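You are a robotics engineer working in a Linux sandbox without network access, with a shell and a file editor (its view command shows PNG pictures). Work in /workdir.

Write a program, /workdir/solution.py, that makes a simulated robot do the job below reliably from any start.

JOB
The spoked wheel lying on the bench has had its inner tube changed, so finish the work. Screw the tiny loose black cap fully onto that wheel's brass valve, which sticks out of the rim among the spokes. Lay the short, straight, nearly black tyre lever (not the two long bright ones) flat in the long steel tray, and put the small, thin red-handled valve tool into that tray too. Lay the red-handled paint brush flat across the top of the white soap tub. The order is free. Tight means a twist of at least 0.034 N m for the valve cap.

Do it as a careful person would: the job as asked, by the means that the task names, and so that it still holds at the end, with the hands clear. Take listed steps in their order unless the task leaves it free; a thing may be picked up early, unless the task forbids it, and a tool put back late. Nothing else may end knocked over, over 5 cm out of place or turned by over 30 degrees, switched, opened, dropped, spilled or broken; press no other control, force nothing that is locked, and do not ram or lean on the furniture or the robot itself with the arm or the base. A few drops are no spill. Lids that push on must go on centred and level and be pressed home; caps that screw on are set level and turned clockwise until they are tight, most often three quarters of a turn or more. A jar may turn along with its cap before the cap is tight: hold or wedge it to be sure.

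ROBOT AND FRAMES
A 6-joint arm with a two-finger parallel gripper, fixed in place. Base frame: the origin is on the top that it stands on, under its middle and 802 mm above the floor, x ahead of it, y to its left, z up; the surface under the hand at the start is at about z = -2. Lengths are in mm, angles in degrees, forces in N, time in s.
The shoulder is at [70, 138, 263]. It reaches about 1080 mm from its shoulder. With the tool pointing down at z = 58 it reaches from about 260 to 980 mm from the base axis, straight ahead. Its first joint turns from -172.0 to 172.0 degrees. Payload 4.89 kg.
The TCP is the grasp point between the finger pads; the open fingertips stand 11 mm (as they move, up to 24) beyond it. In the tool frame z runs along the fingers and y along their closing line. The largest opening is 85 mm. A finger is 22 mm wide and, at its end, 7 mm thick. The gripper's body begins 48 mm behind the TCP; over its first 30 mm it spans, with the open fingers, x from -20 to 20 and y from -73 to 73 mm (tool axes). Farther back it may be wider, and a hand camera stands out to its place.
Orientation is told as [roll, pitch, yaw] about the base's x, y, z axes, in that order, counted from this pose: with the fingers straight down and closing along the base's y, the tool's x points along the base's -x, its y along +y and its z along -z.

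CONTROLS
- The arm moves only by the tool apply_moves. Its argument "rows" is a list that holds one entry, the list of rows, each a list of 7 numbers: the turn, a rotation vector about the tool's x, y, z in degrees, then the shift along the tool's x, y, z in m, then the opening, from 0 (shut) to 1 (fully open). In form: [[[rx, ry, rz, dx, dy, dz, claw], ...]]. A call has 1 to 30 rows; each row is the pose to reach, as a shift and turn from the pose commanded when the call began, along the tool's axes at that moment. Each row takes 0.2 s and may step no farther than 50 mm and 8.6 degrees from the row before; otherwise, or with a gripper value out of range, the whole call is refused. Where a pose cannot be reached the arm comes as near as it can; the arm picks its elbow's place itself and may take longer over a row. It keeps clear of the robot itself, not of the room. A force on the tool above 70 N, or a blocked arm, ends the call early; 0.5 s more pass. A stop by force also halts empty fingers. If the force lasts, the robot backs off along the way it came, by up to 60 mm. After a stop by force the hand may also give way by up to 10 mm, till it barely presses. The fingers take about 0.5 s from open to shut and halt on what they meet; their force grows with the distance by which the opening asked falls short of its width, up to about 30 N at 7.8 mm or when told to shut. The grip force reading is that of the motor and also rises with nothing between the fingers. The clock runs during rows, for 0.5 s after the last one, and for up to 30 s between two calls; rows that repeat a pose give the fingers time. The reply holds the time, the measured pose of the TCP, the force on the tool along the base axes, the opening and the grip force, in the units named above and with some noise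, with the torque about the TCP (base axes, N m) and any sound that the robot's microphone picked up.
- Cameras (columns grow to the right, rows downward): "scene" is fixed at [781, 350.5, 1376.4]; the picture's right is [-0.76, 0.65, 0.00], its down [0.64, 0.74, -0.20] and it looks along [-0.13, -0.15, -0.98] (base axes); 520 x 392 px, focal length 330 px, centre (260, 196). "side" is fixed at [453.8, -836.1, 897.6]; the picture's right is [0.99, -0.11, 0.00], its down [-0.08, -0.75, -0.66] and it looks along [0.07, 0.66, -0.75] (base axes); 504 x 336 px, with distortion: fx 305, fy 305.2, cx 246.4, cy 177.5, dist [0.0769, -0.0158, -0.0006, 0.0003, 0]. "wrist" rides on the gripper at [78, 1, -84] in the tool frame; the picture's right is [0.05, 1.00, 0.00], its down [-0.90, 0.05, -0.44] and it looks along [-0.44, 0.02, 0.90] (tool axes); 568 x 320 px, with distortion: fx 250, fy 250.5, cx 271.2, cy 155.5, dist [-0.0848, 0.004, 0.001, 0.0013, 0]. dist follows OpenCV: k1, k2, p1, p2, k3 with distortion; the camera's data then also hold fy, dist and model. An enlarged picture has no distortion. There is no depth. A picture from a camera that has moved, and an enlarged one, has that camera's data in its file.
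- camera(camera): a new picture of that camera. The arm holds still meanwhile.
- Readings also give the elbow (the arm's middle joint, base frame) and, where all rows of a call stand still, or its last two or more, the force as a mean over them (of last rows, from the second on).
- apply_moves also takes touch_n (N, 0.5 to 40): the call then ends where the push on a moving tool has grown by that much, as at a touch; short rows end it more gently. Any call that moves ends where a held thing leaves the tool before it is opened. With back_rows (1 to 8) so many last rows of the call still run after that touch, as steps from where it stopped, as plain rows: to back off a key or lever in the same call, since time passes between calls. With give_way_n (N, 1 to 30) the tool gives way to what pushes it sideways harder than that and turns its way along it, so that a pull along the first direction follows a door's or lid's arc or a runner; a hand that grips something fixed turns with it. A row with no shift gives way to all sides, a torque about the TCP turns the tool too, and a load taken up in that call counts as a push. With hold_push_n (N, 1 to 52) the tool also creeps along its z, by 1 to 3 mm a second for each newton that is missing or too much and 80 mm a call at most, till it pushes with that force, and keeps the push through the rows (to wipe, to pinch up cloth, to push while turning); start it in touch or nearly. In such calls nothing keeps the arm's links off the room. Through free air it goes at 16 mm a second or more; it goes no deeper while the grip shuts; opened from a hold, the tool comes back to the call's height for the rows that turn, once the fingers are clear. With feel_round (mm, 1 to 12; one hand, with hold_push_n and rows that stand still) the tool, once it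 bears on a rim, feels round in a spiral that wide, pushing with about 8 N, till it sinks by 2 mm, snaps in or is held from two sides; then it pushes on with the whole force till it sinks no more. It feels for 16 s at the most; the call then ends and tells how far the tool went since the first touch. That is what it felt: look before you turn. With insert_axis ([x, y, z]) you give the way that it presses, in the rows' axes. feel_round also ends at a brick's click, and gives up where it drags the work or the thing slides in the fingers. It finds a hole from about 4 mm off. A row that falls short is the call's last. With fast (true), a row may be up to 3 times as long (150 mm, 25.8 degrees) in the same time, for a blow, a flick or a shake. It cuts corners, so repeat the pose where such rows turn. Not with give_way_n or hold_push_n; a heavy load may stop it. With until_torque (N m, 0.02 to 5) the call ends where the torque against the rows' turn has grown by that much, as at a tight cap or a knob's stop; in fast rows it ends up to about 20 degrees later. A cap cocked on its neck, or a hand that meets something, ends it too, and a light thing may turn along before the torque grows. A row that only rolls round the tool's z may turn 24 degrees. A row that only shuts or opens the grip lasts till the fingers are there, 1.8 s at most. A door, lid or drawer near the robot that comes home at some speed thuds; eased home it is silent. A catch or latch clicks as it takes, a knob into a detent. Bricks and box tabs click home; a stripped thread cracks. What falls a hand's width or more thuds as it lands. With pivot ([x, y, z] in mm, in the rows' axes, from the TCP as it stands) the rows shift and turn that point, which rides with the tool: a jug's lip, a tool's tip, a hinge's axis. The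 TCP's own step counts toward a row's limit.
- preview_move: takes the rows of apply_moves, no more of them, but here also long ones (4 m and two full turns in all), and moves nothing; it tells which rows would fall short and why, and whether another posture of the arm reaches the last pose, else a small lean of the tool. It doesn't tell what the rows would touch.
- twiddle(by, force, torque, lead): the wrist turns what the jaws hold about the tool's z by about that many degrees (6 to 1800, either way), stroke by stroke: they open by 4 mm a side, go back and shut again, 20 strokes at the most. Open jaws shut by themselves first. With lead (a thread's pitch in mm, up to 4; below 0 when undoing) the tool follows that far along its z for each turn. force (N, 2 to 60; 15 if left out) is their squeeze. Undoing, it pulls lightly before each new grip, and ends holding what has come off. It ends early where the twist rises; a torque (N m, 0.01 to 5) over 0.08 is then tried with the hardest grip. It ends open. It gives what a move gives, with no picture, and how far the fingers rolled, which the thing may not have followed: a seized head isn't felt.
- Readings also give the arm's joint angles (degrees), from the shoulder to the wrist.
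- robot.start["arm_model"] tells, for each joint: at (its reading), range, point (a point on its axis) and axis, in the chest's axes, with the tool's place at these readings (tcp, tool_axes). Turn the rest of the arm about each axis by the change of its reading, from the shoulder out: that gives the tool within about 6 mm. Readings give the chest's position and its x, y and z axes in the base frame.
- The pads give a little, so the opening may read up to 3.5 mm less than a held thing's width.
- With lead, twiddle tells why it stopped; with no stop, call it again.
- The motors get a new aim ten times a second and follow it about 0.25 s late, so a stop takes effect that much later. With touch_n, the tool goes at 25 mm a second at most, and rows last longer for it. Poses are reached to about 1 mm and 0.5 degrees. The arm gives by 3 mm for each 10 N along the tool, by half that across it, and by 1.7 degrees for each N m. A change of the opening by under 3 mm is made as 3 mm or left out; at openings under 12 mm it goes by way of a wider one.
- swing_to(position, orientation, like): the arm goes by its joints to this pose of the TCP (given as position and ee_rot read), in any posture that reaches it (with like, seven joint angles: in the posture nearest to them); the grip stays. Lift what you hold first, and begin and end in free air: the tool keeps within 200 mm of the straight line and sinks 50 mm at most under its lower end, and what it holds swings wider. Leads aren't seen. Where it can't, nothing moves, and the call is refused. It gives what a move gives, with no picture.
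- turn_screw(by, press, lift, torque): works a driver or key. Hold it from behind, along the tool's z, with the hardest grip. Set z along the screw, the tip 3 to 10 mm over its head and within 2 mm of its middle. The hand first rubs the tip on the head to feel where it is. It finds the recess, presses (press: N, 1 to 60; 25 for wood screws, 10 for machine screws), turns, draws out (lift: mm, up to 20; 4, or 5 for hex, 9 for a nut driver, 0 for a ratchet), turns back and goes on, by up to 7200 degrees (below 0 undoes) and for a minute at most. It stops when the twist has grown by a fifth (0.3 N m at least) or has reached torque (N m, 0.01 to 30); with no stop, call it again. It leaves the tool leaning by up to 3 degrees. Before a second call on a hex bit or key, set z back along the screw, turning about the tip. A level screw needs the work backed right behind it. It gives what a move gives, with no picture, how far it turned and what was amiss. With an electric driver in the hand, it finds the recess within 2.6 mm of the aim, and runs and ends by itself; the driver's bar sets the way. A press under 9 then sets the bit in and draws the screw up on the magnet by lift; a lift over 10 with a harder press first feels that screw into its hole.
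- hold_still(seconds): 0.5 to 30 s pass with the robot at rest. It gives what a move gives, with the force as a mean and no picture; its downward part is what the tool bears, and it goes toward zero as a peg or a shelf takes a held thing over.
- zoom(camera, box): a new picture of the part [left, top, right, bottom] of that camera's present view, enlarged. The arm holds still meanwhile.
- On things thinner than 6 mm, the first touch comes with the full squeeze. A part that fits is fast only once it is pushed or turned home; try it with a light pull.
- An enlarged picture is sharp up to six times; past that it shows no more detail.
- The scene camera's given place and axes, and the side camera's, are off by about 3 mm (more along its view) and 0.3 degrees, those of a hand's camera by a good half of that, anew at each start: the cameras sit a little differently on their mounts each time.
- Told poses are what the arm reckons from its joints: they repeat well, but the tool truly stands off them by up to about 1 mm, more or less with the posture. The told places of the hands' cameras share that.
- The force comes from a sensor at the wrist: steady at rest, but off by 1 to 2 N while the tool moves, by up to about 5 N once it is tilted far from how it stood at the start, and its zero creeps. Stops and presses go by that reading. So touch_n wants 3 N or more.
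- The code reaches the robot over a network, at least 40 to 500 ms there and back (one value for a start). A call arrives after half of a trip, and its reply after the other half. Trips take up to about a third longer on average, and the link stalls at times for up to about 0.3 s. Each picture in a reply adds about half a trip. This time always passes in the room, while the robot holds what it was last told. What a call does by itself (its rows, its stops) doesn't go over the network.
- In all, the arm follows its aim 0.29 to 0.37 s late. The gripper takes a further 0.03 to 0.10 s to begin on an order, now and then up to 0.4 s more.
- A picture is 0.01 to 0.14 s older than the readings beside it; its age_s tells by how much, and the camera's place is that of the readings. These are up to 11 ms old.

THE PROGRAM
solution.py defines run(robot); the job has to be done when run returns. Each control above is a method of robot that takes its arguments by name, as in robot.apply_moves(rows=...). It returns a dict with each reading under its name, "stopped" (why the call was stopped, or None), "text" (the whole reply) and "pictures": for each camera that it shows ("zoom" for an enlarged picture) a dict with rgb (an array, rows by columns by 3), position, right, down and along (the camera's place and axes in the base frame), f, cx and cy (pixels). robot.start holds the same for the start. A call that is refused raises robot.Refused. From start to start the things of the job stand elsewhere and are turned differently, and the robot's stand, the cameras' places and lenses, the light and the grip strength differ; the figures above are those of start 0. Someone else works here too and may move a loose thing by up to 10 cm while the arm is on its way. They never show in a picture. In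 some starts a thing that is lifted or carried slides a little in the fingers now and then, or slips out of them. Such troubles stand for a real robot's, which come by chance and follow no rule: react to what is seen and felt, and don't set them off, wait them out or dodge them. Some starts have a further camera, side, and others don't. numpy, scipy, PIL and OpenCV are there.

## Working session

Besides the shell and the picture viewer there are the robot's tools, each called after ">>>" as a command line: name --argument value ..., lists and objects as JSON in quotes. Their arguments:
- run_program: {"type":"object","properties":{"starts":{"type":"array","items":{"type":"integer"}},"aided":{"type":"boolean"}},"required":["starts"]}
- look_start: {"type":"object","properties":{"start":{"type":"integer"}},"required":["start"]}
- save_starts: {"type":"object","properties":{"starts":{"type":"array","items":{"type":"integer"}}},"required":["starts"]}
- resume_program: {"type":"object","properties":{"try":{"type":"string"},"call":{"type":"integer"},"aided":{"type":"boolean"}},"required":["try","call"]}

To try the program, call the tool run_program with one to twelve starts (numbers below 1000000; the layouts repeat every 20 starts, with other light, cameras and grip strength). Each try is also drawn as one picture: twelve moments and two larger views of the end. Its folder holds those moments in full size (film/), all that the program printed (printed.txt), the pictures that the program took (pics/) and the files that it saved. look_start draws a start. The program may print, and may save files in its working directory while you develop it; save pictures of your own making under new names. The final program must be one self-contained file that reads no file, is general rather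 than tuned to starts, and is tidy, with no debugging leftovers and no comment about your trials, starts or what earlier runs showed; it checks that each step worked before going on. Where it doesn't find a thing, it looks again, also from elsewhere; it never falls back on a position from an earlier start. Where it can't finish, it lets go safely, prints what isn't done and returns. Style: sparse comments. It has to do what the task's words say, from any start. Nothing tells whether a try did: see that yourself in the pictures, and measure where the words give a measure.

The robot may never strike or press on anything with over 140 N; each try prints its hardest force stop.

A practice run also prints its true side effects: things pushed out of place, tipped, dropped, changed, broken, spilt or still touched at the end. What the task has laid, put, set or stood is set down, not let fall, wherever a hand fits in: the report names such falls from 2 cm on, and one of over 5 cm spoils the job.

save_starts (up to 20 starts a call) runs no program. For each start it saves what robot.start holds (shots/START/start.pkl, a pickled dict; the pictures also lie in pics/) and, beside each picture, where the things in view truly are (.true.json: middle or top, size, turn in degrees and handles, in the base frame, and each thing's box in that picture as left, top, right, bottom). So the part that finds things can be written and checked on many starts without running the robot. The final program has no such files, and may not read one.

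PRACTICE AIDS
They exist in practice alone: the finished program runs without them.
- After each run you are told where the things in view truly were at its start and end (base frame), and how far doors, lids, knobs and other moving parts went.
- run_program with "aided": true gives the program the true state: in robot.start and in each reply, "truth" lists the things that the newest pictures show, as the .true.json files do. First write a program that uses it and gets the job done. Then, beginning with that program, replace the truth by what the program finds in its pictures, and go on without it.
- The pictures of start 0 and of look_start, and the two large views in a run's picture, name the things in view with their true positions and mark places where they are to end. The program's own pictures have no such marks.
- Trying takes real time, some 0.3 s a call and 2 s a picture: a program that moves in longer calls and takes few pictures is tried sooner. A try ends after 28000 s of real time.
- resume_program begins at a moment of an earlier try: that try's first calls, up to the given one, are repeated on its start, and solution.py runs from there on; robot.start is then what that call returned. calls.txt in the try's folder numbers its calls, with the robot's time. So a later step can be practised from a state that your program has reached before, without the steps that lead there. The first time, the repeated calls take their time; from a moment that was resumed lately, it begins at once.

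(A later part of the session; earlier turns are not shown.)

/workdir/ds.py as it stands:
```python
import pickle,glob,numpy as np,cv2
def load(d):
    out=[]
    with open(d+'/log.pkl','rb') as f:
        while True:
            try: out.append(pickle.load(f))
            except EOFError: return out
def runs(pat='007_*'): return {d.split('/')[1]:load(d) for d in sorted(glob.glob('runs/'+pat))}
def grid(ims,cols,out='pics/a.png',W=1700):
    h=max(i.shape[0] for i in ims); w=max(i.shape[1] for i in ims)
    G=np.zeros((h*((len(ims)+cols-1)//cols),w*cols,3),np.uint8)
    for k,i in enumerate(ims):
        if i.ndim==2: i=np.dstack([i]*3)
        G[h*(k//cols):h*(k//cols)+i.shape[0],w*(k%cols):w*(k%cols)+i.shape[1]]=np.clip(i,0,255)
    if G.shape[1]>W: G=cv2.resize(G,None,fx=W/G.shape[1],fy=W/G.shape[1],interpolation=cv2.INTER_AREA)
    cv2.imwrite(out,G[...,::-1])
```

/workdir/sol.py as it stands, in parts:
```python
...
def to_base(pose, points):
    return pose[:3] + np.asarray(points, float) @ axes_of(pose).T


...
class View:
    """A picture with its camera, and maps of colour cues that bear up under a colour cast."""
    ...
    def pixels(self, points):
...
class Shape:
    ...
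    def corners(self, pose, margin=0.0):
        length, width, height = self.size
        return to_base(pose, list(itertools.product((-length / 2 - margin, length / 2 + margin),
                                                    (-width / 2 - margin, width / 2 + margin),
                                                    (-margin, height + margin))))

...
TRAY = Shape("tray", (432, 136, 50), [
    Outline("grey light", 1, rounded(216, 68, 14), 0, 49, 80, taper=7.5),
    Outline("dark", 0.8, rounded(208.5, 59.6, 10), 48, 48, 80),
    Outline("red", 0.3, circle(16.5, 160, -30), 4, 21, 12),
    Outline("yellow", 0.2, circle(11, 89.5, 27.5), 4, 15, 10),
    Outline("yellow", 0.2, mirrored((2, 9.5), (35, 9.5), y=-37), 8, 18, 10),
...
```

View /workdir/pics/a.png

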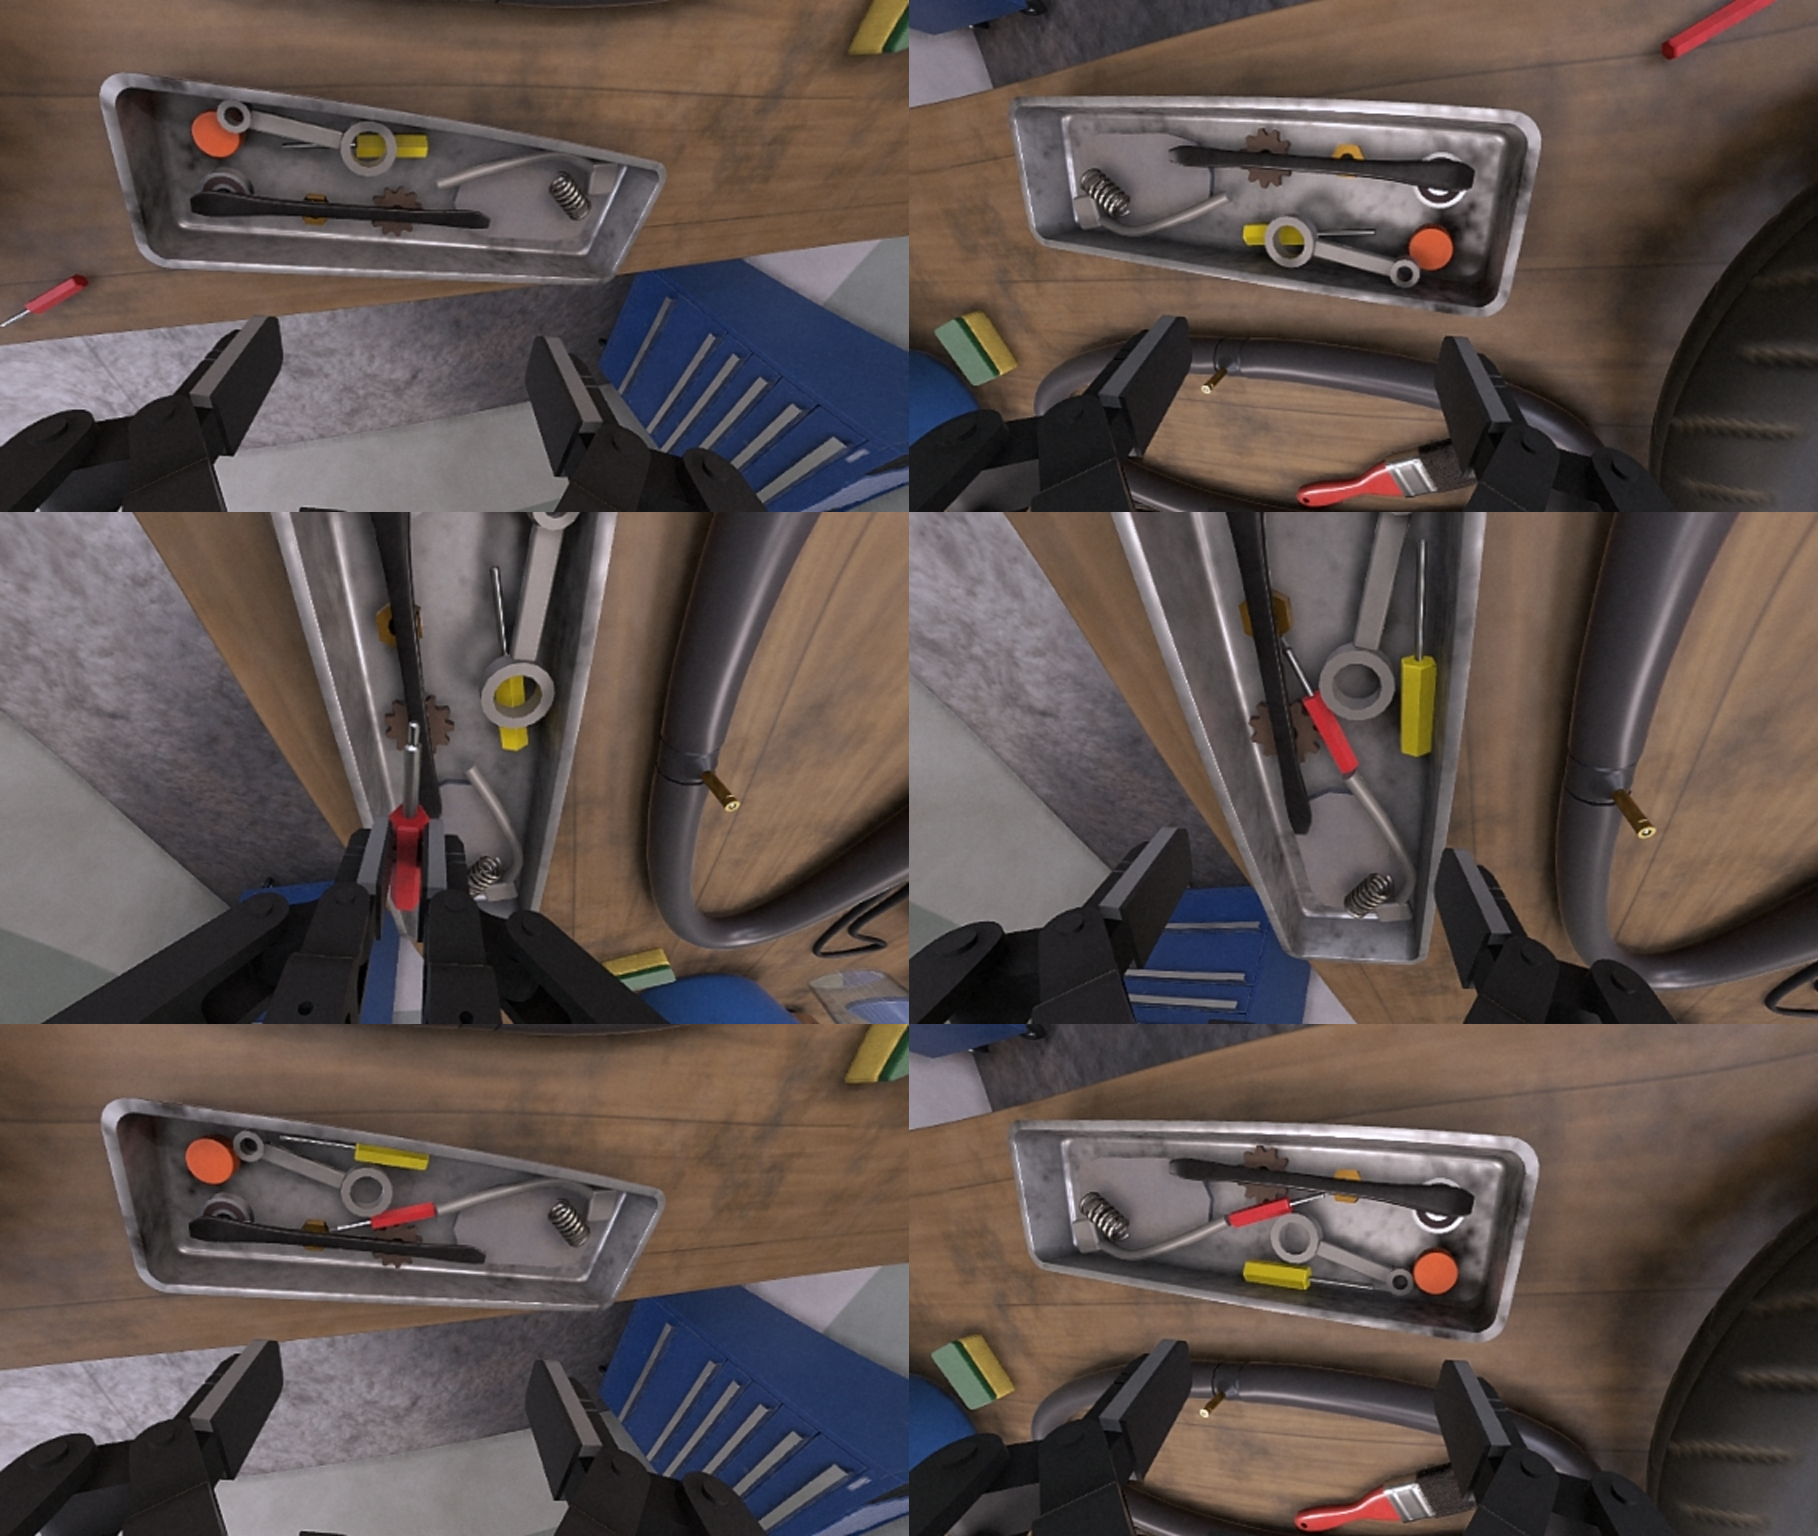

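```bash
cd /workdir && cat sol.py; cat > v13.py <<'E'
import sys,glob
from ds import *
from sol import *
ims=[];seen=set()
for d in sorted(glob.glob('runs/01[0-9]_*')+glob.glob('runs/00[7-9]_*'))[::-1]:
    s=d.split('start')[1]
    if s in seen: continue
    try: L=load(d)
    except Exception as e: continue
    # first two examine views of the tray
    for i,e in enumerate(L):
        if e['cam']=='wrist' and 'examine' in e['stack'] and 'tray' in e['poses']:
            v=View(e['pic'])
            later=[x for x in L[i+2:i+3]]
            if not later or 'tray' not in later[0]['poses']: continue
            p=later[0]['poses']['tray']
            px=v.pixels(TRAY.corners(p))
            if (px>0).all() and (px<v.size).all():
                u,w=np.meshgrid(np.arange(-220,220,0.75),np.arange(70,-70,-0.75))
                pts=to_base(p,np.stack([u,w,0*u+12],-1))
                im=cv2.remap(v.rgb,v.pixels(pts).astype(np.float32),None,cv2.INTER_CUBIC)
                im=np.clip(im,0,255).astype(np.uint8)
                cv2.putText(im,s,(5,20),0,0.7,(0,255,0),2)
                ims.append(im); seen.add(s); break
print(len(ims))
grid(ims[:30],3,W=1800)
E
python v13.py
```

```text
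"""Finish a tube change: cap onto the valve, lever and valve tool into the tray, brush onto the tub.

Lengths are in mm and angles in degrees. The pose of a thing is [x, y, z of its underside, yaw, slope].
"""
import itertools
from contextlib import suppress
from dataclasses import dataclass

import cv2
import numpy as np
from scipy import ndimage, sparse
from scipy.optimize import least_squares
from scipy.spatial.transform import Rotation

UP = np.array([0.0, 0.0, 1.0])
FINGERS_DOWN = np.diag([-1.0, 1.0, -1.0])


class Trouble(Exception):
    """A step did not work out; it may be tried again."""


class OutOfReach(Trouble):
    """The arm has no safe way to a pose."""


class Slipped(Trouble):
    def __init__(self, shape):
        super().__init__(f"the {shape.name} slipped out of the fingers")
        self.shape = shape


# ---------------------------------------------------------------- geometry

def norm(v):
    return np.linalg.norm(v, axis=-1)


def unit(v):
    return v / np.maximum(norm(v), 1e-9)[..., None]


def wrap(angle, period=360):
    return (angle + period / 2) % period - period / 2


def heading(angle):
    a = np.radians(angle)
    return np.stack([np.cos(a), np.sin(a), 0 * a], -1)


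def bearing(v):
    return np.degrees(np.arctan2(v[..., 1], v[..., 0]))


def turn(vector):
    return Rotation.from_rotvec(vector, degrees=True).as_matrix()


def turn_of(matrix):
    return Rotation.from_matrix(matrix).as_rotvec(degrees=True)


def axes_of(pose):
    """Columns: along the thing, to its left, and up from it."""
    pose = np.asarray(pose, float)
    ahead, slope = heading(pose[..., 3]), np.radians(pose[..., 4])[..., None]
    return np.stack([ahead * np.cos(slope) + UP * np.sin(slope), heading(pose[..., 3] + 90),
                     UP * np.cos(slope) - ahead * np.sin(slope)], -1)


def to_base(pose, points):
    return pose[:3] + np.asarray(points, float) @ axes_of(pose).T


def to_thing(pose, points):
    return (points - pose[:3]) @ axes_of(pose)


def pose_at(point, yaw=0.0, slope=0.0):
    return np.array([*point, yaw, slope], float)


def crossing(origins, directions):
    """The point nearest to all the rays, and the widest miss."""
    across = [np.eye(3) - np.outer(d, d) for d in unit(np.array(directions))]
    point = np.linalg.lstsq(sum(across), sum(m @ o for m, o in zip(across, origins)), rcond=None)[0]
    return point, max(norm(m @ (point - o)) for m, o in zip(across, origins))


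def box_distance(points, low, high):
    out = np.maximum(np.subtract(low, points), np.subtract(points, high))
    return norm(np.maximum(out, 0)) + np.minimum(out.max(-1), 0)


def rod_distance(points, a, b, radius):
    a, way = np.asarray(a, float), np.subtract(b, a)
    along = np.clip((points - a) @ way / (way @ way), 0, 1)
    return norm(points - a - along[..., None] * way) - radius


# ---------------------------------------------------------------- pictures

class View:
    """A picture with its camera, and maps of colour cues that bear up under a colour cast."""

    def __init__(self, picture):
        self.rgb = np.asarray(picture["rgb"], np.float32)
        self.size = np.array(self.rgb.shape[1::-1])
        self.eye = np.array(picture["position"], float)
        self.axes = np.array([picture[k] for k in ("right", "down", "along")], float)
        self.focal = np.array([picture["f"], picture.get("fy", picture["f"])], float)
        self.centre = np.array([picture["cx"], picture["cy"]], float)
        self.dist = picture.get("dist")
        self.hidden = np.zeros(self.rgb.shape[:2], np.uint8)
        self.cues = {}

    def pixels(self, points):
        local = (points - self.eye) @ self.axes.T
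        depth = np.maximum(local[..., 2], 1.0)
        x, y = np.clip(local[..., 0] / depth, -9, 9), np.clip(local[..., 1] / depth, -9, 9)
        if self.dist is not None:
            k1, k2, p1, p2, k3 = self.dist
            r2 = np.minimum(x * x + y * y, 2.5)
            gain = 1 + r2 * (k1 + r2 * (k2 + r2 * k3))
            x, y = (x * gain + 2 * p1 * x * y + p2 * (r2 + 2 * x * x),
                    y * gain + 2 * p2 * x * y + p1 * (r2 + 2 * y * y))
        return np.stack([x, y], -1) * self.focal + self.centre

    def grain(self, point):
        """The size of a pixel at that point."""
        return norm(point - self.eye) / self.focal[0]

    def cue(self, name):
        if not self.cues:
            r, g, b = np.moveaxis(np.log(cv2.GaussianBlur(self.rgb, (0, 0), 0.7) + 8), -1, 0)
            light = (r + 2 * g + b) / 4
            warmth = r - b
            wood = (warmth < 1.3) & (r - g > 0.2 * warmth) & (r - g < 0.85 * warmth) & (light > 3.7) & (self.hidden == 0)
            wood = wood & (abs(warmth - np.percentile(warmth[wood], 80)) < 0.14) if wood.sum() > 99 else light > 0
            rg, gb, light = (c - np.median(c[wood]) for c in (r - g, g - b, light))
            grey = np.clip(-rg - gb, -0.1, 0.45) / 0.25
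            self.cues = {"light": light / 0.6, "dark": -light / 0.5, "white": np.minimum(r, b + 0.2) / 0.8,
                         "red": np.clip(rg - 0.5 * gb - 0.15, 0, 0.7) / 0.45,
                         "yellow": np.clip(gb, -0.2, 1.0) / 0.4,
                         "green": np.clip(-rg - 0.45, 0, 0.5) / 0.3,
                         "unred": 1 - np.clip(rg - 0.5 * gb - 0.15, 0, 0.7) / 0.45,
                         "grey": grey, "wood": 1 - np.maximum(grey, (rg + gb) / 0.7), "dull": grey - light / 0.6,
                         "black": np.clip(np.minimum(1.3 * grey, (0.6 - light) / 0.3), 0, 1.2)}
            for cue in self.cues.values():
                cue[self.hidden > 0] = np.nan
        return self.cues[name]

    def read(self, name, points):
        """A cue at points of the room; NaN where they are out of sight."""
        at = self.pixels(np.asarray(points, float)).astype(np.float32)
        flat = at.reshape(-1, at.shape[-2] if at.ndim > 1 else 1, 2)
        return cv2.remap(self.cue(name), flat, None, cv2.INTER_LINEAR, borderValue=np.nan).reshape(at.shape[:-1])

    def hide(self, corners):
        outline = cv2.convexHull(np.round(self.pixels(corners)).astype(np.int32))
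        cv2.fillConvexPoly(self.hidden, outline, 1)
        self.cues = {}


def stitch(whole, tiles, times):
    """One sharp picture out of enlarged parts of a fixed camera's view."""
    height, width = whole["rgb"].shape[:2]
    sharp = {k: whole[k] for k in ("position", "right", "down", "along")}
    sharp.update({k: whole[k] * times for k in ("f", "cx", "cy")})
    sharp["rgb"] = cv2.resize(np.asarray(whole["rgb"], np.uint8), (width * times, height * times))
    blurred = sharp["rgb"].copy()
    for tile in tiles:
        scale, rgb = sharp["f"] / tile["f"], np.asarray(tile["rgb"], np.float32)
        onto = np.array([[scale, 0, sharp["cx"] - scale * tile["cx"]], [0, scale, sharp["cy"] - scale * tile["cy"]]])
        same_part = cv2.warpAffine(blurred, onto, rgb.shape[1::-1], flags=cv2.WARP_INVERSE_MAP, borderMode=cv2.BORDER_REPLICATE)
        gain = np.median((same_part + 1.0) / (rgb + 1.0), (0, 1))
        cv2.warpAffine(np.clip(rgb * gain, 0, 255).astype(np.uint8), onto, blurred.shape[1::-1], sharp["rgb"],
                       borderMode=cv2.BORDER_TRANSPARENT)
    return View(sharp)


def level_grid(middle, cells, cell):
    steps = np.arange(-cells, cells + 1) * cell
    x, y = np.meshgrid(steps, steps, indexing="ij")
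    return np.asarray(middle, float) + np.stack([x, y, 0 * x], -1)


# ---------------------------------------------------------------- shapes

class Outline:
    """The edge of an upright prism that shows one of the cues more strongly than what lies round it."""

    def __init__(self, cues, weight, corners, low, high, count, taper=0.0, two_sided=False):
        self.cues, self.weight, self.low, self.high, self.taper = cues.split(), weight, low, high, taper
        corners = np.array(corners, float)
        sides = np.roll(corners, -1, 0) - corners
        run = np.r_[0, np.cumsum(norm(sides))]
        at = (np.arange(count) + 0.5) * run[-1] / count
        side = np.searchsorted(run, at) - 1
        way = np.pad(unit(sides)[side], ((0, 0), (0, 1)))
        self.points = np.pad(corners[side], ((0, 0), (0, 1))) + way * (at - run[side])[:, None]
        self.normals = np.cross(way, UP)
        aside = np.abs(((self.points[None] - self.points[:, None]) * way[:, None]).sum(-1))
        self.opposite = (aside + 20 * self.normals @ self.normals.T).argmin(1) if two_sided else np.arange(count)

    def contrast(self, view, poses, gap, unseen):
        """How well the picture bears out this outline at each of the poses."""
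        axes = axes_of(poses).transpose(0, 2, 1)
        eye = np.einsum("kij,kj->ki", axes, view.eye - poses[:, :3])
        top = self.points + UP * self.high
        foot = self.points + UP * self.low - self.normals * self.taper
        wall = self.normals * (self.high - self.low) - UP * self.taper
        edge = np.where(((eye[:, None] - top) * wall).sum(-1, keepdims=True) > 0, foot, top)
        inner, outer = (poses[:, None, :3] + (edge + self.normals * d) @ axes for d in (-gap, gap))
        step = np.max([view.read(cue, inner) - view.read(cue, outer) for cue in self.cues], 0)
        step = np.nan_to_num(np.tanh(1.5 * step), nan=unseen)
        return self.weight * np.minimum(step, step[:, self.opposite] + 0.15).mean(1)

    def maps(self, view, grid):
        """For twelve directions, how strongly the cues fall off that way at each cell."""
        plane = grid + UP * (0.3 * self.low + 0.7 * self.high)
        slopes = [np.nan_to_num(np.gradient(cv2.GaussianBlur(view.read(cue, plane), (5, 5), 0.8))) for cue in self.cues]
        return [np.tanh(-4 * np.min([x * along_x + y * along_y for along_x, along_y in slopes], 0))
                * (self.weight / len(self.points)) for x, y, _ in heading(np.arange(12) * 30.0).astype(np.float32)]


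class Patch(Outline):
    """Points that have to show a cue; where they don't, the match loses."""

    def lack(self, view, points):
        return self.weight * np.nan_to_num(np.clip(2 * view.read(self.cues[0], points) - 1.2, -1, 0))

    def contrast(self, view, poses, gap, unseen):
        points = poses[:, None, :3] + (self.points + UP * self.high) @ axes_of(poses).transpose(0, 2, 1)
        return self.lack(view, points).mean(1)

    def maps(self, view, grid):
        return [self.lack(view, grid + UP * self.high) / len(self.points)] * 12


class Moat(Patch):
    """A ring round the thing; where a cable or bar that shows the cue runs through it, the match loses."""

    def contrast(self, view, poses, gap, unseen):
        ring = np.nan_to_num(view.read(self.cues[0], poses[:, None, :3] + self.points + UP * self.high))
        excess = ring - np.percentile(ring, 30, axis=1, keepdims=True)
        return -self.weight * np.clip(np.minimum(excess, excess[:, self.opposite]).max(1) - 0.3, 0, 1)

    def maps(self, view, grid):
        return [np.zeros(grid.shape[:2], np.float32)] * 12


@dataclass(eq=False)
class Shape:
    name: str
    size: tuple
    outlines: list
    least_score: float
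    period: int = 360

    def score(self, views, poses, gap=0.0, unseen=None):
        unseen = 0.8 * self.least_score if unseen is None else unseen
        poses, gap = np.atleast_2d(poses), max(gap, min(self.size[1] / 14, 1.2))
        total = sum(o.contrast(view, poses, max(gap, 2 * view.grain(poses[0, :3])), unseen)
                    for view in views for o in self.outlines)
        return total / len(views) / sum(o.weight for o in self.outlines if not isinstance(o, Patch))

    def seen_score(self, view, pose):
        """The score of the part that is in sight."""
        least, most = (self.score([view], pose, unseen=value)[0] for value in (0, 1))
        return least / max(1 - (most - least), 0.55)

    def fit(self, views, pose, spread):
        """The best score and pose within about the spread (along, across, up, yaw, slope) of the given pose."""
        draw = np.random.default_rng(0)
        spread = np.array(spread, float) * [1, 1, 1, self.period > 0, 1]
        steps = draw.normal(size=(200, 5)) * spread
        cloud = pose + np.c_[steps[:, :3] @ axes_of(pose).T, steps[:, 3:]]
        for gap in spread[1] * 0.75 ** np.arange(6 + 2 * np.count_nonzero(spread)):
            best = cloud[np.argsort(-self.score(views, cloud, min(gap, self.size[1] / 2)))[:20]]
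            steps, pose = best - pose, best.mean(0)
            cloud = pose + draw.normal(size=(100, 20)) @ steps / np.sqrt(20)
        return min(self.seen_score(view, pose) for view in views), pose

    def search(self, view, middle, radius, allowed=None, count=8):
        """Level poses at the middle's height that match the picture, with their scores, the best first."""
        cell = max(min(self.size[1] / 5, self.size[0] / 12, 6), view.grain(middle))
        extent = max(norm(o.points).max() for o in self.outlines)
        cells, pad = int(radius / cell), int(extent / cell) + 2
        grid, side = level_grid(middle, cells + pad, cell), 2 * cells + 1
        edges = [o.maps(view, grid) for o in self.outlines]
        best, best_yaw = np.full((side, side), -np.inf, np.float32), np.zeros((side, side))
        for yaw in np.arange(0, max(self.period, 1), np.degrees(2.2 * cell / extent)):
            total, axes = np.zeros_like(best), turn(UP * yaw).T
            for o, maps in zip(self.outlines, edges):
                offsets = np.round(o.points @ axes / cell).astype(int) + pad
                for (i, j, _), k in zip(offsets, np.round((bearing(o.normals) + yaw) / 30).astype(int) % 12):
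                    total += maps[k][i:i + side, j:j + side]
            best_yaw[total > best] = yaw
            np.maximum(best, total, out=best)
        if allowed:
            best *= allowed(grid[pad:-pad, pad:-pad])
        peaks = np.argwhere((best == ndimage.maximum_filter(best, max(7, pad))) & (best > 0))
        peaks = sorted(map(tuple, peaks), key=lambda at: -best[at])[:count]
        spread = [cell + self.size[0] / 25, cell, 0, np.degrees(1.5 * cell / extent), 0]
        found = [self.fit([view], pose_at(grid[i + pad, j + pad], best_yaw[i, j]), spread) for i, j in peaks]
        return sorted(found, key=lambda match: -match[0])

    def corners(self, pose, margin=0.0):
        length, width, height = self.size
        return to_base(pose, list(itertools.product((-length / 2 - margin, length / 2 + margin),
                                                    (-width / 2 - margin, width / 2 + margin),
                                                    (-margin, height + margin))))

    def balls(self, margin=0.0):
        """Rows of x, y, z and radius that fill the thing, with a margin to its sides."""
        length, width, height = self.size
        radius = min(width, height) / 2
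        ahead, aside = length / 2 - radius + margin, width / 2 - radius + margin
< truncated lines 321-1110 >
...    room.bench = arm.hand.tcp[2] - tip_length(13)
        arm.move(hand.back(90))
        arm.set_opening(WIDEST)

    def find_wheel(self):
        self.locate(WHEEL)
        self.survey(55)
        self.find_valve()

    def find_valve(self):
        """Try the brassiest spots just inside the rim."""
        grid = level_grid(self.poses[WHEEL][:3] + UP * 100, 140, 1.5)
        yellow = np.nan_to_num(self.scene.read("yellow", grid))
        brass = ndimage.gaussian_filter(yellow - ndimage.grey_opening(yellow, 13), 2.5) * (abs(self.from_hub(grid) - 175) < 22)
        peaks = np.argwhere((brass == ndimage.maximum_filter(brass, 41)) & (brass > 0))
        for i, j in sorted(peaks, key=lambda at: -brass[tuple(at)])[:6]:
            point = grid[i, j] + UP * (VALVE_HEIGHT - 100)
            self.travel(upright(point + UP * 110, 0))
            matches = VALVE.search(self.arm.look(point, 170), point, 45, count=5)
            if matches and matches[0][0] > 0.85 * VALVE.least_score and self.measure_valve(matches[0][1][:3]):
                return
        raise Trouble("the valve was not found")

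    def measure_valve(self, point):
        """Sight the valve's mouth from all round, which also shows how the camera sits on its mount."""
        rays = []
        self.arm.lens_error = np.zeros(6)
        for roll, lean, height in ((-40, 0, 90), (-120, 0, 55), (-40, 20, 55), (40, 0, 55), (120, 20, 55)):
            self.travel(Hand(point, upright(point, roll).axes @ turn([0, lean, 0])).back(height))
            view = self.arm.look(point, 64)
            matches = VALVE.search(view, point, 15, count=3)
            if matches and matches[0][0] > VALVE.least_score:
                rays.append((view.eye, unit(matches[0][1][:3] - view.eye), self.arm.hand.axes))
                point = crossing(*list(zip(*rays))[:2])[0] if len(rays) > 1 else matches[0][1][:3]
        if len(rays) < 4:
            return False

        def misses(x):
            return np.concatenate([np.cross(x[:3] - eye - axes @ x[3:6], turn(axes @ x[6:]) @ way) / 0.15
                                   for eye, way, axes in rays] + [x[3:6] / 2, x[6:] / 0.2])

        result = least_squares(misses, np.r_[point, np.zeros(6)])
        if np.abs(result.fun).max() > 5:
            return False
        self.valve, self.arm.lens_error = result.x[:3], result.x[3:]
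        return True

    # Taking and laying down

    def approach(self, shape):
        """Bring the hand close over a thing; gives the grip, the width to expect and whether the grip is firm."""
        tried = self.grips_tried[shape]
        for _ in range(4):
            self.arm.set_opening(WIDEST)
            self.locate(shape)
            firm_plan = plan_grip(self.room, shape, tried, firm=True)
            plan = firm_plan or plan_grip(self.room, shape, tried, firm=False)
            if plan is None:
                raise Trouble(f"the hand can't get at the {shape.name}")
            hand = plan[0].on(self.poses[shape])
            self.travel(hand.back(110))
            self.arm.set_opening(plan[1] + PLAY_TO_TAKE)
            self.arm.move(hand.back(55))
            if self.still_there(shape):
                return *plan, firm_plan is not None
            self.arm.move(hand.back(110))
        raise Trouble(f"the {shape.name} could not be made out from close by")

    def grasp(self, shape):
        """Shut the fingers on a thing; tells whether the grip is firm."""
        arm = self.arm
        if arm.held:
            raise Trouble(f"the {arm.held.name} is still in the hand")
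        grip, width, firm = self.approach(shape)
        self.grips_tried[shape].append(grip)
        pose, self.force_unladen = self.poses[shape], arm.force[2]
        hand = grip.on(pose)
        if arm.is_blocked(hand.back(10), 4):
            raise Trouble(f"something is in the way of the {shape.name}")
        growth = max(tip_length(width) - tip_length(arm.opening), 0)
        beyond = 0 if shape is CAP else 6 + growth if self.is_on_bench(pose) else 3
        if arm.is_blocked(hand.back(-beyond), 1.2):
            if arm.hand.tcp[2] - hand.tcp[2] > 4:
                raise Trouble(f"the fingers did not get down beside the {shape.name}")
            arm.move(arm.aim.back(0.5 + growth))
        if shape is CAP:
            seen = CAP.fit([arm.look(pose[:3] + UP * 7, 60)], pose, [1.5, 1.5, 0, 0, 0])[1]
            if norm(seen - pose) < 4:
                arm.move(Hand(np.r_[grip.on(seen).tcp[:2], arm.aim.tcp[2]], hand.axes))
                pose[:] = seen
        arm.set_opening(0)
        if abs(arm.opening - width) > 1.5 + width / 4:
            arm.let_go(PLAY_TO_TAKE)
            raise Trouble(f"the fingers missed the {shape.name}")
        off, across = to_thing(pose, arm.hand.tcp) - grip.tcp, grip.axes[:, 1]
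        arm.hold(shape, grip.shifted(off - across * (off @ across)))
        self.taken_from = self.poses.pop(shape)
        return firm

    def is_on_bench(self, pose):
        return pose[2] < self.room.bench + 4 and not self.is_at_target(pose, 0)

    def is_at_target(self, pose, margin):
        return any(s.distance(self.poses[s], np.r_[pose[:2], self.room.bench + 20]) < margin for s in {TRAY, TUB} & self.poses.keys())

    def take(self, shape):
        if not self.grasp(shape) and shape is TOOL and self.is_on_bench(self.taken_from):
            self.draw_clear()
            self.grips_tried[shape].clear()
            self.grasp(shape)
        self.try_lift(self.arm.aim.back(15))
        self.grips_tried[shape].clear()
        self.arm.move(self.arm.aim.back(65), step=12)

    def try_lift(self, goal):
        """Lift gently, and let go again if something heavier than the thing hangs on."""
        arm, start = self.arm, self.arm.aim
        arm.follow([goal], 4)
        if self.force_unladen - arm.force[2] > 6:
            arm.follow([start], 3)
            shape = arm.held
            self.release(self.taken_from)
            raise Trouble(f"the fingers caught more than the {shape.name}")

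    def draw_clear(self):
        """Slide the held thing away from the tyre to open bench, where a firm grip can be had."""
        arm, start = self.arm, self.taken_from
        depth = max(WHEEL.size[0] / 2 + 15 - self.from_hub(arm.held.corners(start)).min(), 0)
        outward = depth * heading(bearing(start[:3] - self.poses[WHEEL][:3]))
        spot = pose_at(self.bare_spot(start[:3] + outward), start[3])
        raised, there = arm.aim.shifted(UP * 5), arm.grip.on(spot)
        self.try_lift(raised)
        arm.move(raised.shifted(outward), there.shifted(UP * 10), step=5)
        self.lower(there)
        self.release(spot)

    def lower(self, hand):
        """Come down on a pose till something bears the load; gives by how much the hand stays short of it."""
        if not self.arm.is_blocked(hand.shifted(UP * 12), 5):
            self.arm.is_blocked(hand.shifted(UP * -14), 1.2)
        return self.arm.hand.tcp[2] - hand.tcp[2]

    def release(self, pose):
        arm = self.arm
        self.poses[arm.held] = pose
        arm.let_go(PLAY_TO_LET_GO + 1)
        arm.move(arm.aim.shifted(UP * 20), step=4)
        arm.move(arm.aim.shifted(UP * 60))
        arm.set_opening(WIDEST)

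    def best_spot(self, shunned):
        arm = self.arm
        spot = plan_laying(self.room, arm.held, arm.grip[None], np.zeros(1), arm.held_width, shunned)[2]
        if spot is None:
            raise Trouble(f"the place for the {arm.held.name} is out of reach with this grip")
        return spot, arm.grip.on(spot)

    def lay(self, shape, target):
        shunned = [self.taken_from]
        for count in range(5):
            self.look_again(target, self.best_spot(shunned)[1].shifted(UP * 80))
            spot, hand = self.best_spot(shunned)
            self.travel(hand.shifted(UP * 80))
            if -12 < self.lower(hand) < 12 + 2.5 * count:
                return self.release(spot)
            shunned.append(spot)
            self.arm.move(hand.shifted(UP * 80))
        raise Trouble(f"the {shape.name} found no rest at the {target.name}")

    def lies_right(self, shape, target):
        laid, views = self.poses[shape], []
        for _ in range(2):
            views.append(self.view_of(shape, laid, views))
        if not self.settle(shape, views, [laid, laid]):
            self.locate(shape)
        if target is TRAY:
            self.look_again(TRAY, self.arm.aim)
        pose = self.poses[shape]
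        middle, ends = to_thing(self.poses[target], pose[:3]), to_thing(self.poses[target], shape.corners(pose))
        if target is TUB:
            return norm(middle[:2]) < 28 and abs(middle[2] - 35) < 10 and abs(pose[4]) < 9
        return (np.abs(ends) < (216, 66, 55)).all() and (shape is TOOL or abs(pose[4]) < 10)

    def put_away(self, shape, target):
        self.locate(target)
        self.take(shape)
        self.lay(shape, target)
        if not self.lies_right(shape, target):
            raise Trouble(f"the {shape.name} does not lie as it should")

    # The cap

    def on_valve(self):
        """The pose of the tool in which the held cap stands on the valve's mouth."""
        hands = self.arm.grip.on(np.array([pose_at(self.valve, yaw) for yaw in range(0, 360, 10)]))
        return hands[np.argmin(strain(hands))]

    def over_valve(self):
        """Hold the cap over the valve, and make sure by a close look that the valve is under it."""
        for _ in range(3):
            self.travel(self.on_valve().shifted(UP * 35))
            matches = VALVE.search(self.arm.look(self.valve, 64), self.valve, 12, count=3)
            if matches and matches[0][0] > 0.85 * VALVE.least_score:
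                self.valve = matches[0][1][:3]
                return
            self.find_wheel()
        raise Trouble("the valve could not be made out from close by")

    def seat_cap(self):
        """Set the cap on the valve's mouth, feel round till it sinks over it, and start the thread."""
        arm, seat = self.arm, self.on_valve()
        if arm.touches(seat.shifted(UP * 9), 4) or not arm.touches(seat.shifted(UP * -9), 1):
            raise Trouble("the cap missed the valve")
        down = (-UP @ arm.aim.axes).tolist()
        arm.send([arm.aim] * 5, hold_push_n=6, feel_round=4, insert_axis=down)
        off = arm.hand.tcp - seat.tcp
        if not (-9 < off[2] < -1.5 and abs(off @ seat.axes[:, 1]) < 2.5):
            raise Trouble("the cap did not sink over the valve")
        axis = np.r_[self.valve[:2], arm.aim.tcp[2]]
        turns = [turn(-UP * angle) for angle in range(8, 65, 8)]
        arm.send([Hand(axis + by @ (arm.aim.tcp - axis), by @ arm.aim.axes) for by in turns], hold_push_n=4, insert_axis=down)
        self.cap_is_on = True
        arm.let_go(9)
        arm.move(self.round_cap(), step=3)

    def round_cap(self):
        """The pose of the tool for turning the cap on the valve."""
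        return upright(self.valve + UP * (tip_length(CAP.size[1]) - 1.5), roll_of(self.arm.aim))

    def tighten_cap(self):
        """Turn the cap till it stands the torque a second time; gives the angle turned."""
        turned = 0
        for _ in range(5):
            rolled = self.arm.twist(1080, CAP_TORQUE, CAP_PITCH)
            turned += rolled
            if rolled < 20:
                return turned
        raise Trouble("the cap did not get tight")

    def unscrew_cap(self):
        arm, hand = self.arm, self.round_cap()
        self.travel(hand.back(50))
        arm.set_opening(CAP.size[1] + PLAY_TO_TAKE)
        if arm.touches(hand, 3):
            raise Trouble("the fingers did not get round the cap")
        arm.twist(-1440, 2 * CAP_TORQUE, -CAP_PITCH)
        if arm.opening > CAP.size[1] + 2:
            self.tighten_cap()
            raise Trouble("the cap did not come off again")
        self.cap_is_on, arm.asked = False, 0.0
        arm.hold(CAP, Hand(UP * (tip_length(CAP.size[1]) + 3.5), FINGERS_DOWN))
        arm.move(arm.aim.back(35), step=4)

    def cap_standoff(self):
        """By how much the cap is seen to stand above its home on the valve; None if it is not there."""
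        arm, views = self.arm, []
        arm.move(arm.aim.back(40), step=8)
        arm.set_opening(WIDEST)
        for roll in (-70, 70):
            self.travel(upright(self.valve + UP * 65, roll))
            views.append(arm.look(self.valve, 64))
        home = pose_at(self.valve - UP * CAP_DEPTH)
        score, pose = CAP_ON_VALVE.fit(views, home, [1.5, 1.5, 1.5, 0, 0])
        return pose[2] - home[2] if score > CAP_ON_VALVE.least_score and norm((pose - home)[:2]) < 4 else None

    def fit_cap(self):
        if self.cap_is_on:
            self.unscrew_cap()
        else:
            self.take(CAP)
        self.over_valve()
        self.seat_cap()
        turned = self.tighten_cap()
        standoff = self.cap_standoff()
        if standoff is None:
            self.cap_is_on = False
            raise Trouble("the cap is not on the valve")
        if turned < 450 and standoff > 0.8:
            raise Trouble("the cap jams before it is home")

    # The whole

    def recover(self):
        """Put back what is in the hand, and get clear."""
        arm = self.arm
        if self.room.clearance(arm.hand, arm.balls()) < 30 or arm.hand.tcp[2] < 110:
            arm.follow([arm.aim.back(70)], 8)
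        if arm.held:
            hand = arm.grip.on(self.taken_from)
            with suppress(OutOfReach):
                self.travel(hand.shifted(UP * 70))
            arm.touches(arm.aim.shifted(UP * (self.room.bench - arm.aim.tcp[2])), 2.5)
            self.release(self.taken_from)

    def withdraw(self):
        self.recover()
        self.arm.set_opening(WIDEST)
        self.travel(upright(SHOULDER + 470 * heading(bearing(self.arm.aim.tcp - SHOULDER)) + UP * 120, 0))

    def attempt(self, step, *arguments):
        """Try a step a few times; tells whether it got done."""
        for _ in range(5):
            try:
                step(*arguments)
                return True
            except Trouble as trouble:
                print(f"Trouble: {trouble}.")
                if isinstance(trouble, Slipped):
                    self.poses[trouble.shape] = pose_at((*self.arm.hand.tcp[:2], self.room.bench))
            with suppress(Trouble):
                self.recover()
        return False


def run(robot):
    job = Job(robot)
    steps = {"tyre lever into the tray": (job.put_away, LEVER, TRAY),
             "cap onto the valve": (job.fit_cap,),
             "valve tool into the tray": (job.put_away, TOOL, TRAY),
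             "brush across the soap tub": (job.put_away, BRUSH, TUB)}
    ready = job.attempt(job.get_bearings)
    left = [name for name, step in steps.items() if not (ready and job.attempt(*step))]
    job.attempt(job.withdraw)
    print("Not done: " + "; ".join(left) + "." if left else "All done.")Traceback (most recent call last):
  File "/workdir/v13.py", line 12, in <module>
    if e['cam']=='wrist' and 'examine' in e['stack'] and 'tray' in e['poses']:
       ~^^^^^^^
TypeError: tuple indices must be integers or slices, not str
```

View /workdir/pics/a.png

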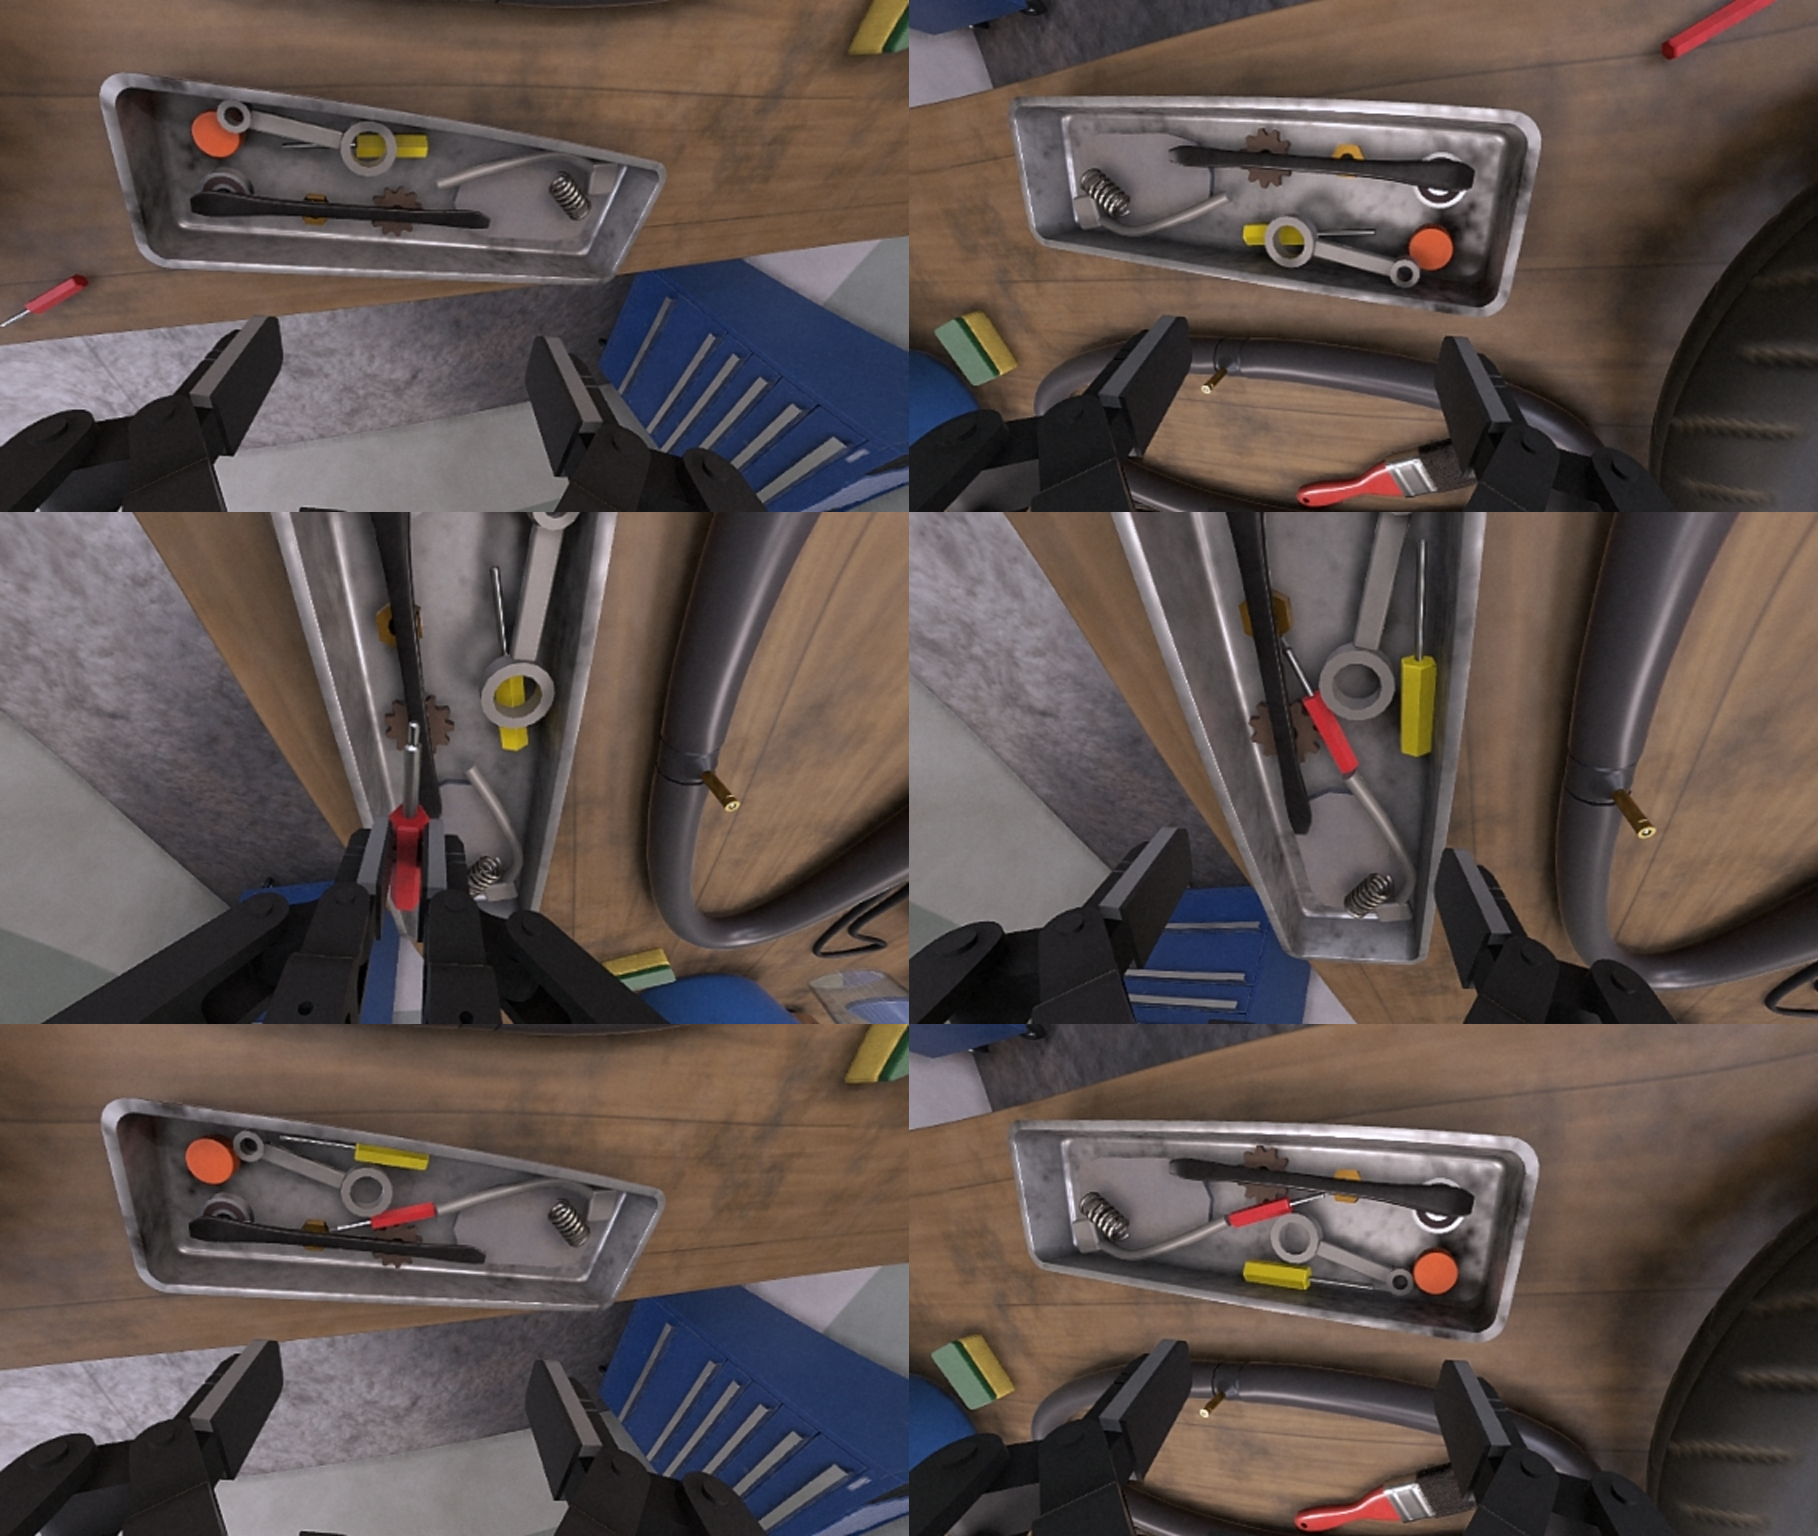

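```bash
cd /workdir && sed -i "s/    # first two examine views of the tray/    if not isinstance(L[0],dict): continue/; s/    except Exception as e: continue/    except Exception as e: continue\n    if not L: continue/" v13.py && rm pics/a.png && python v13.py
```

```text
34
```

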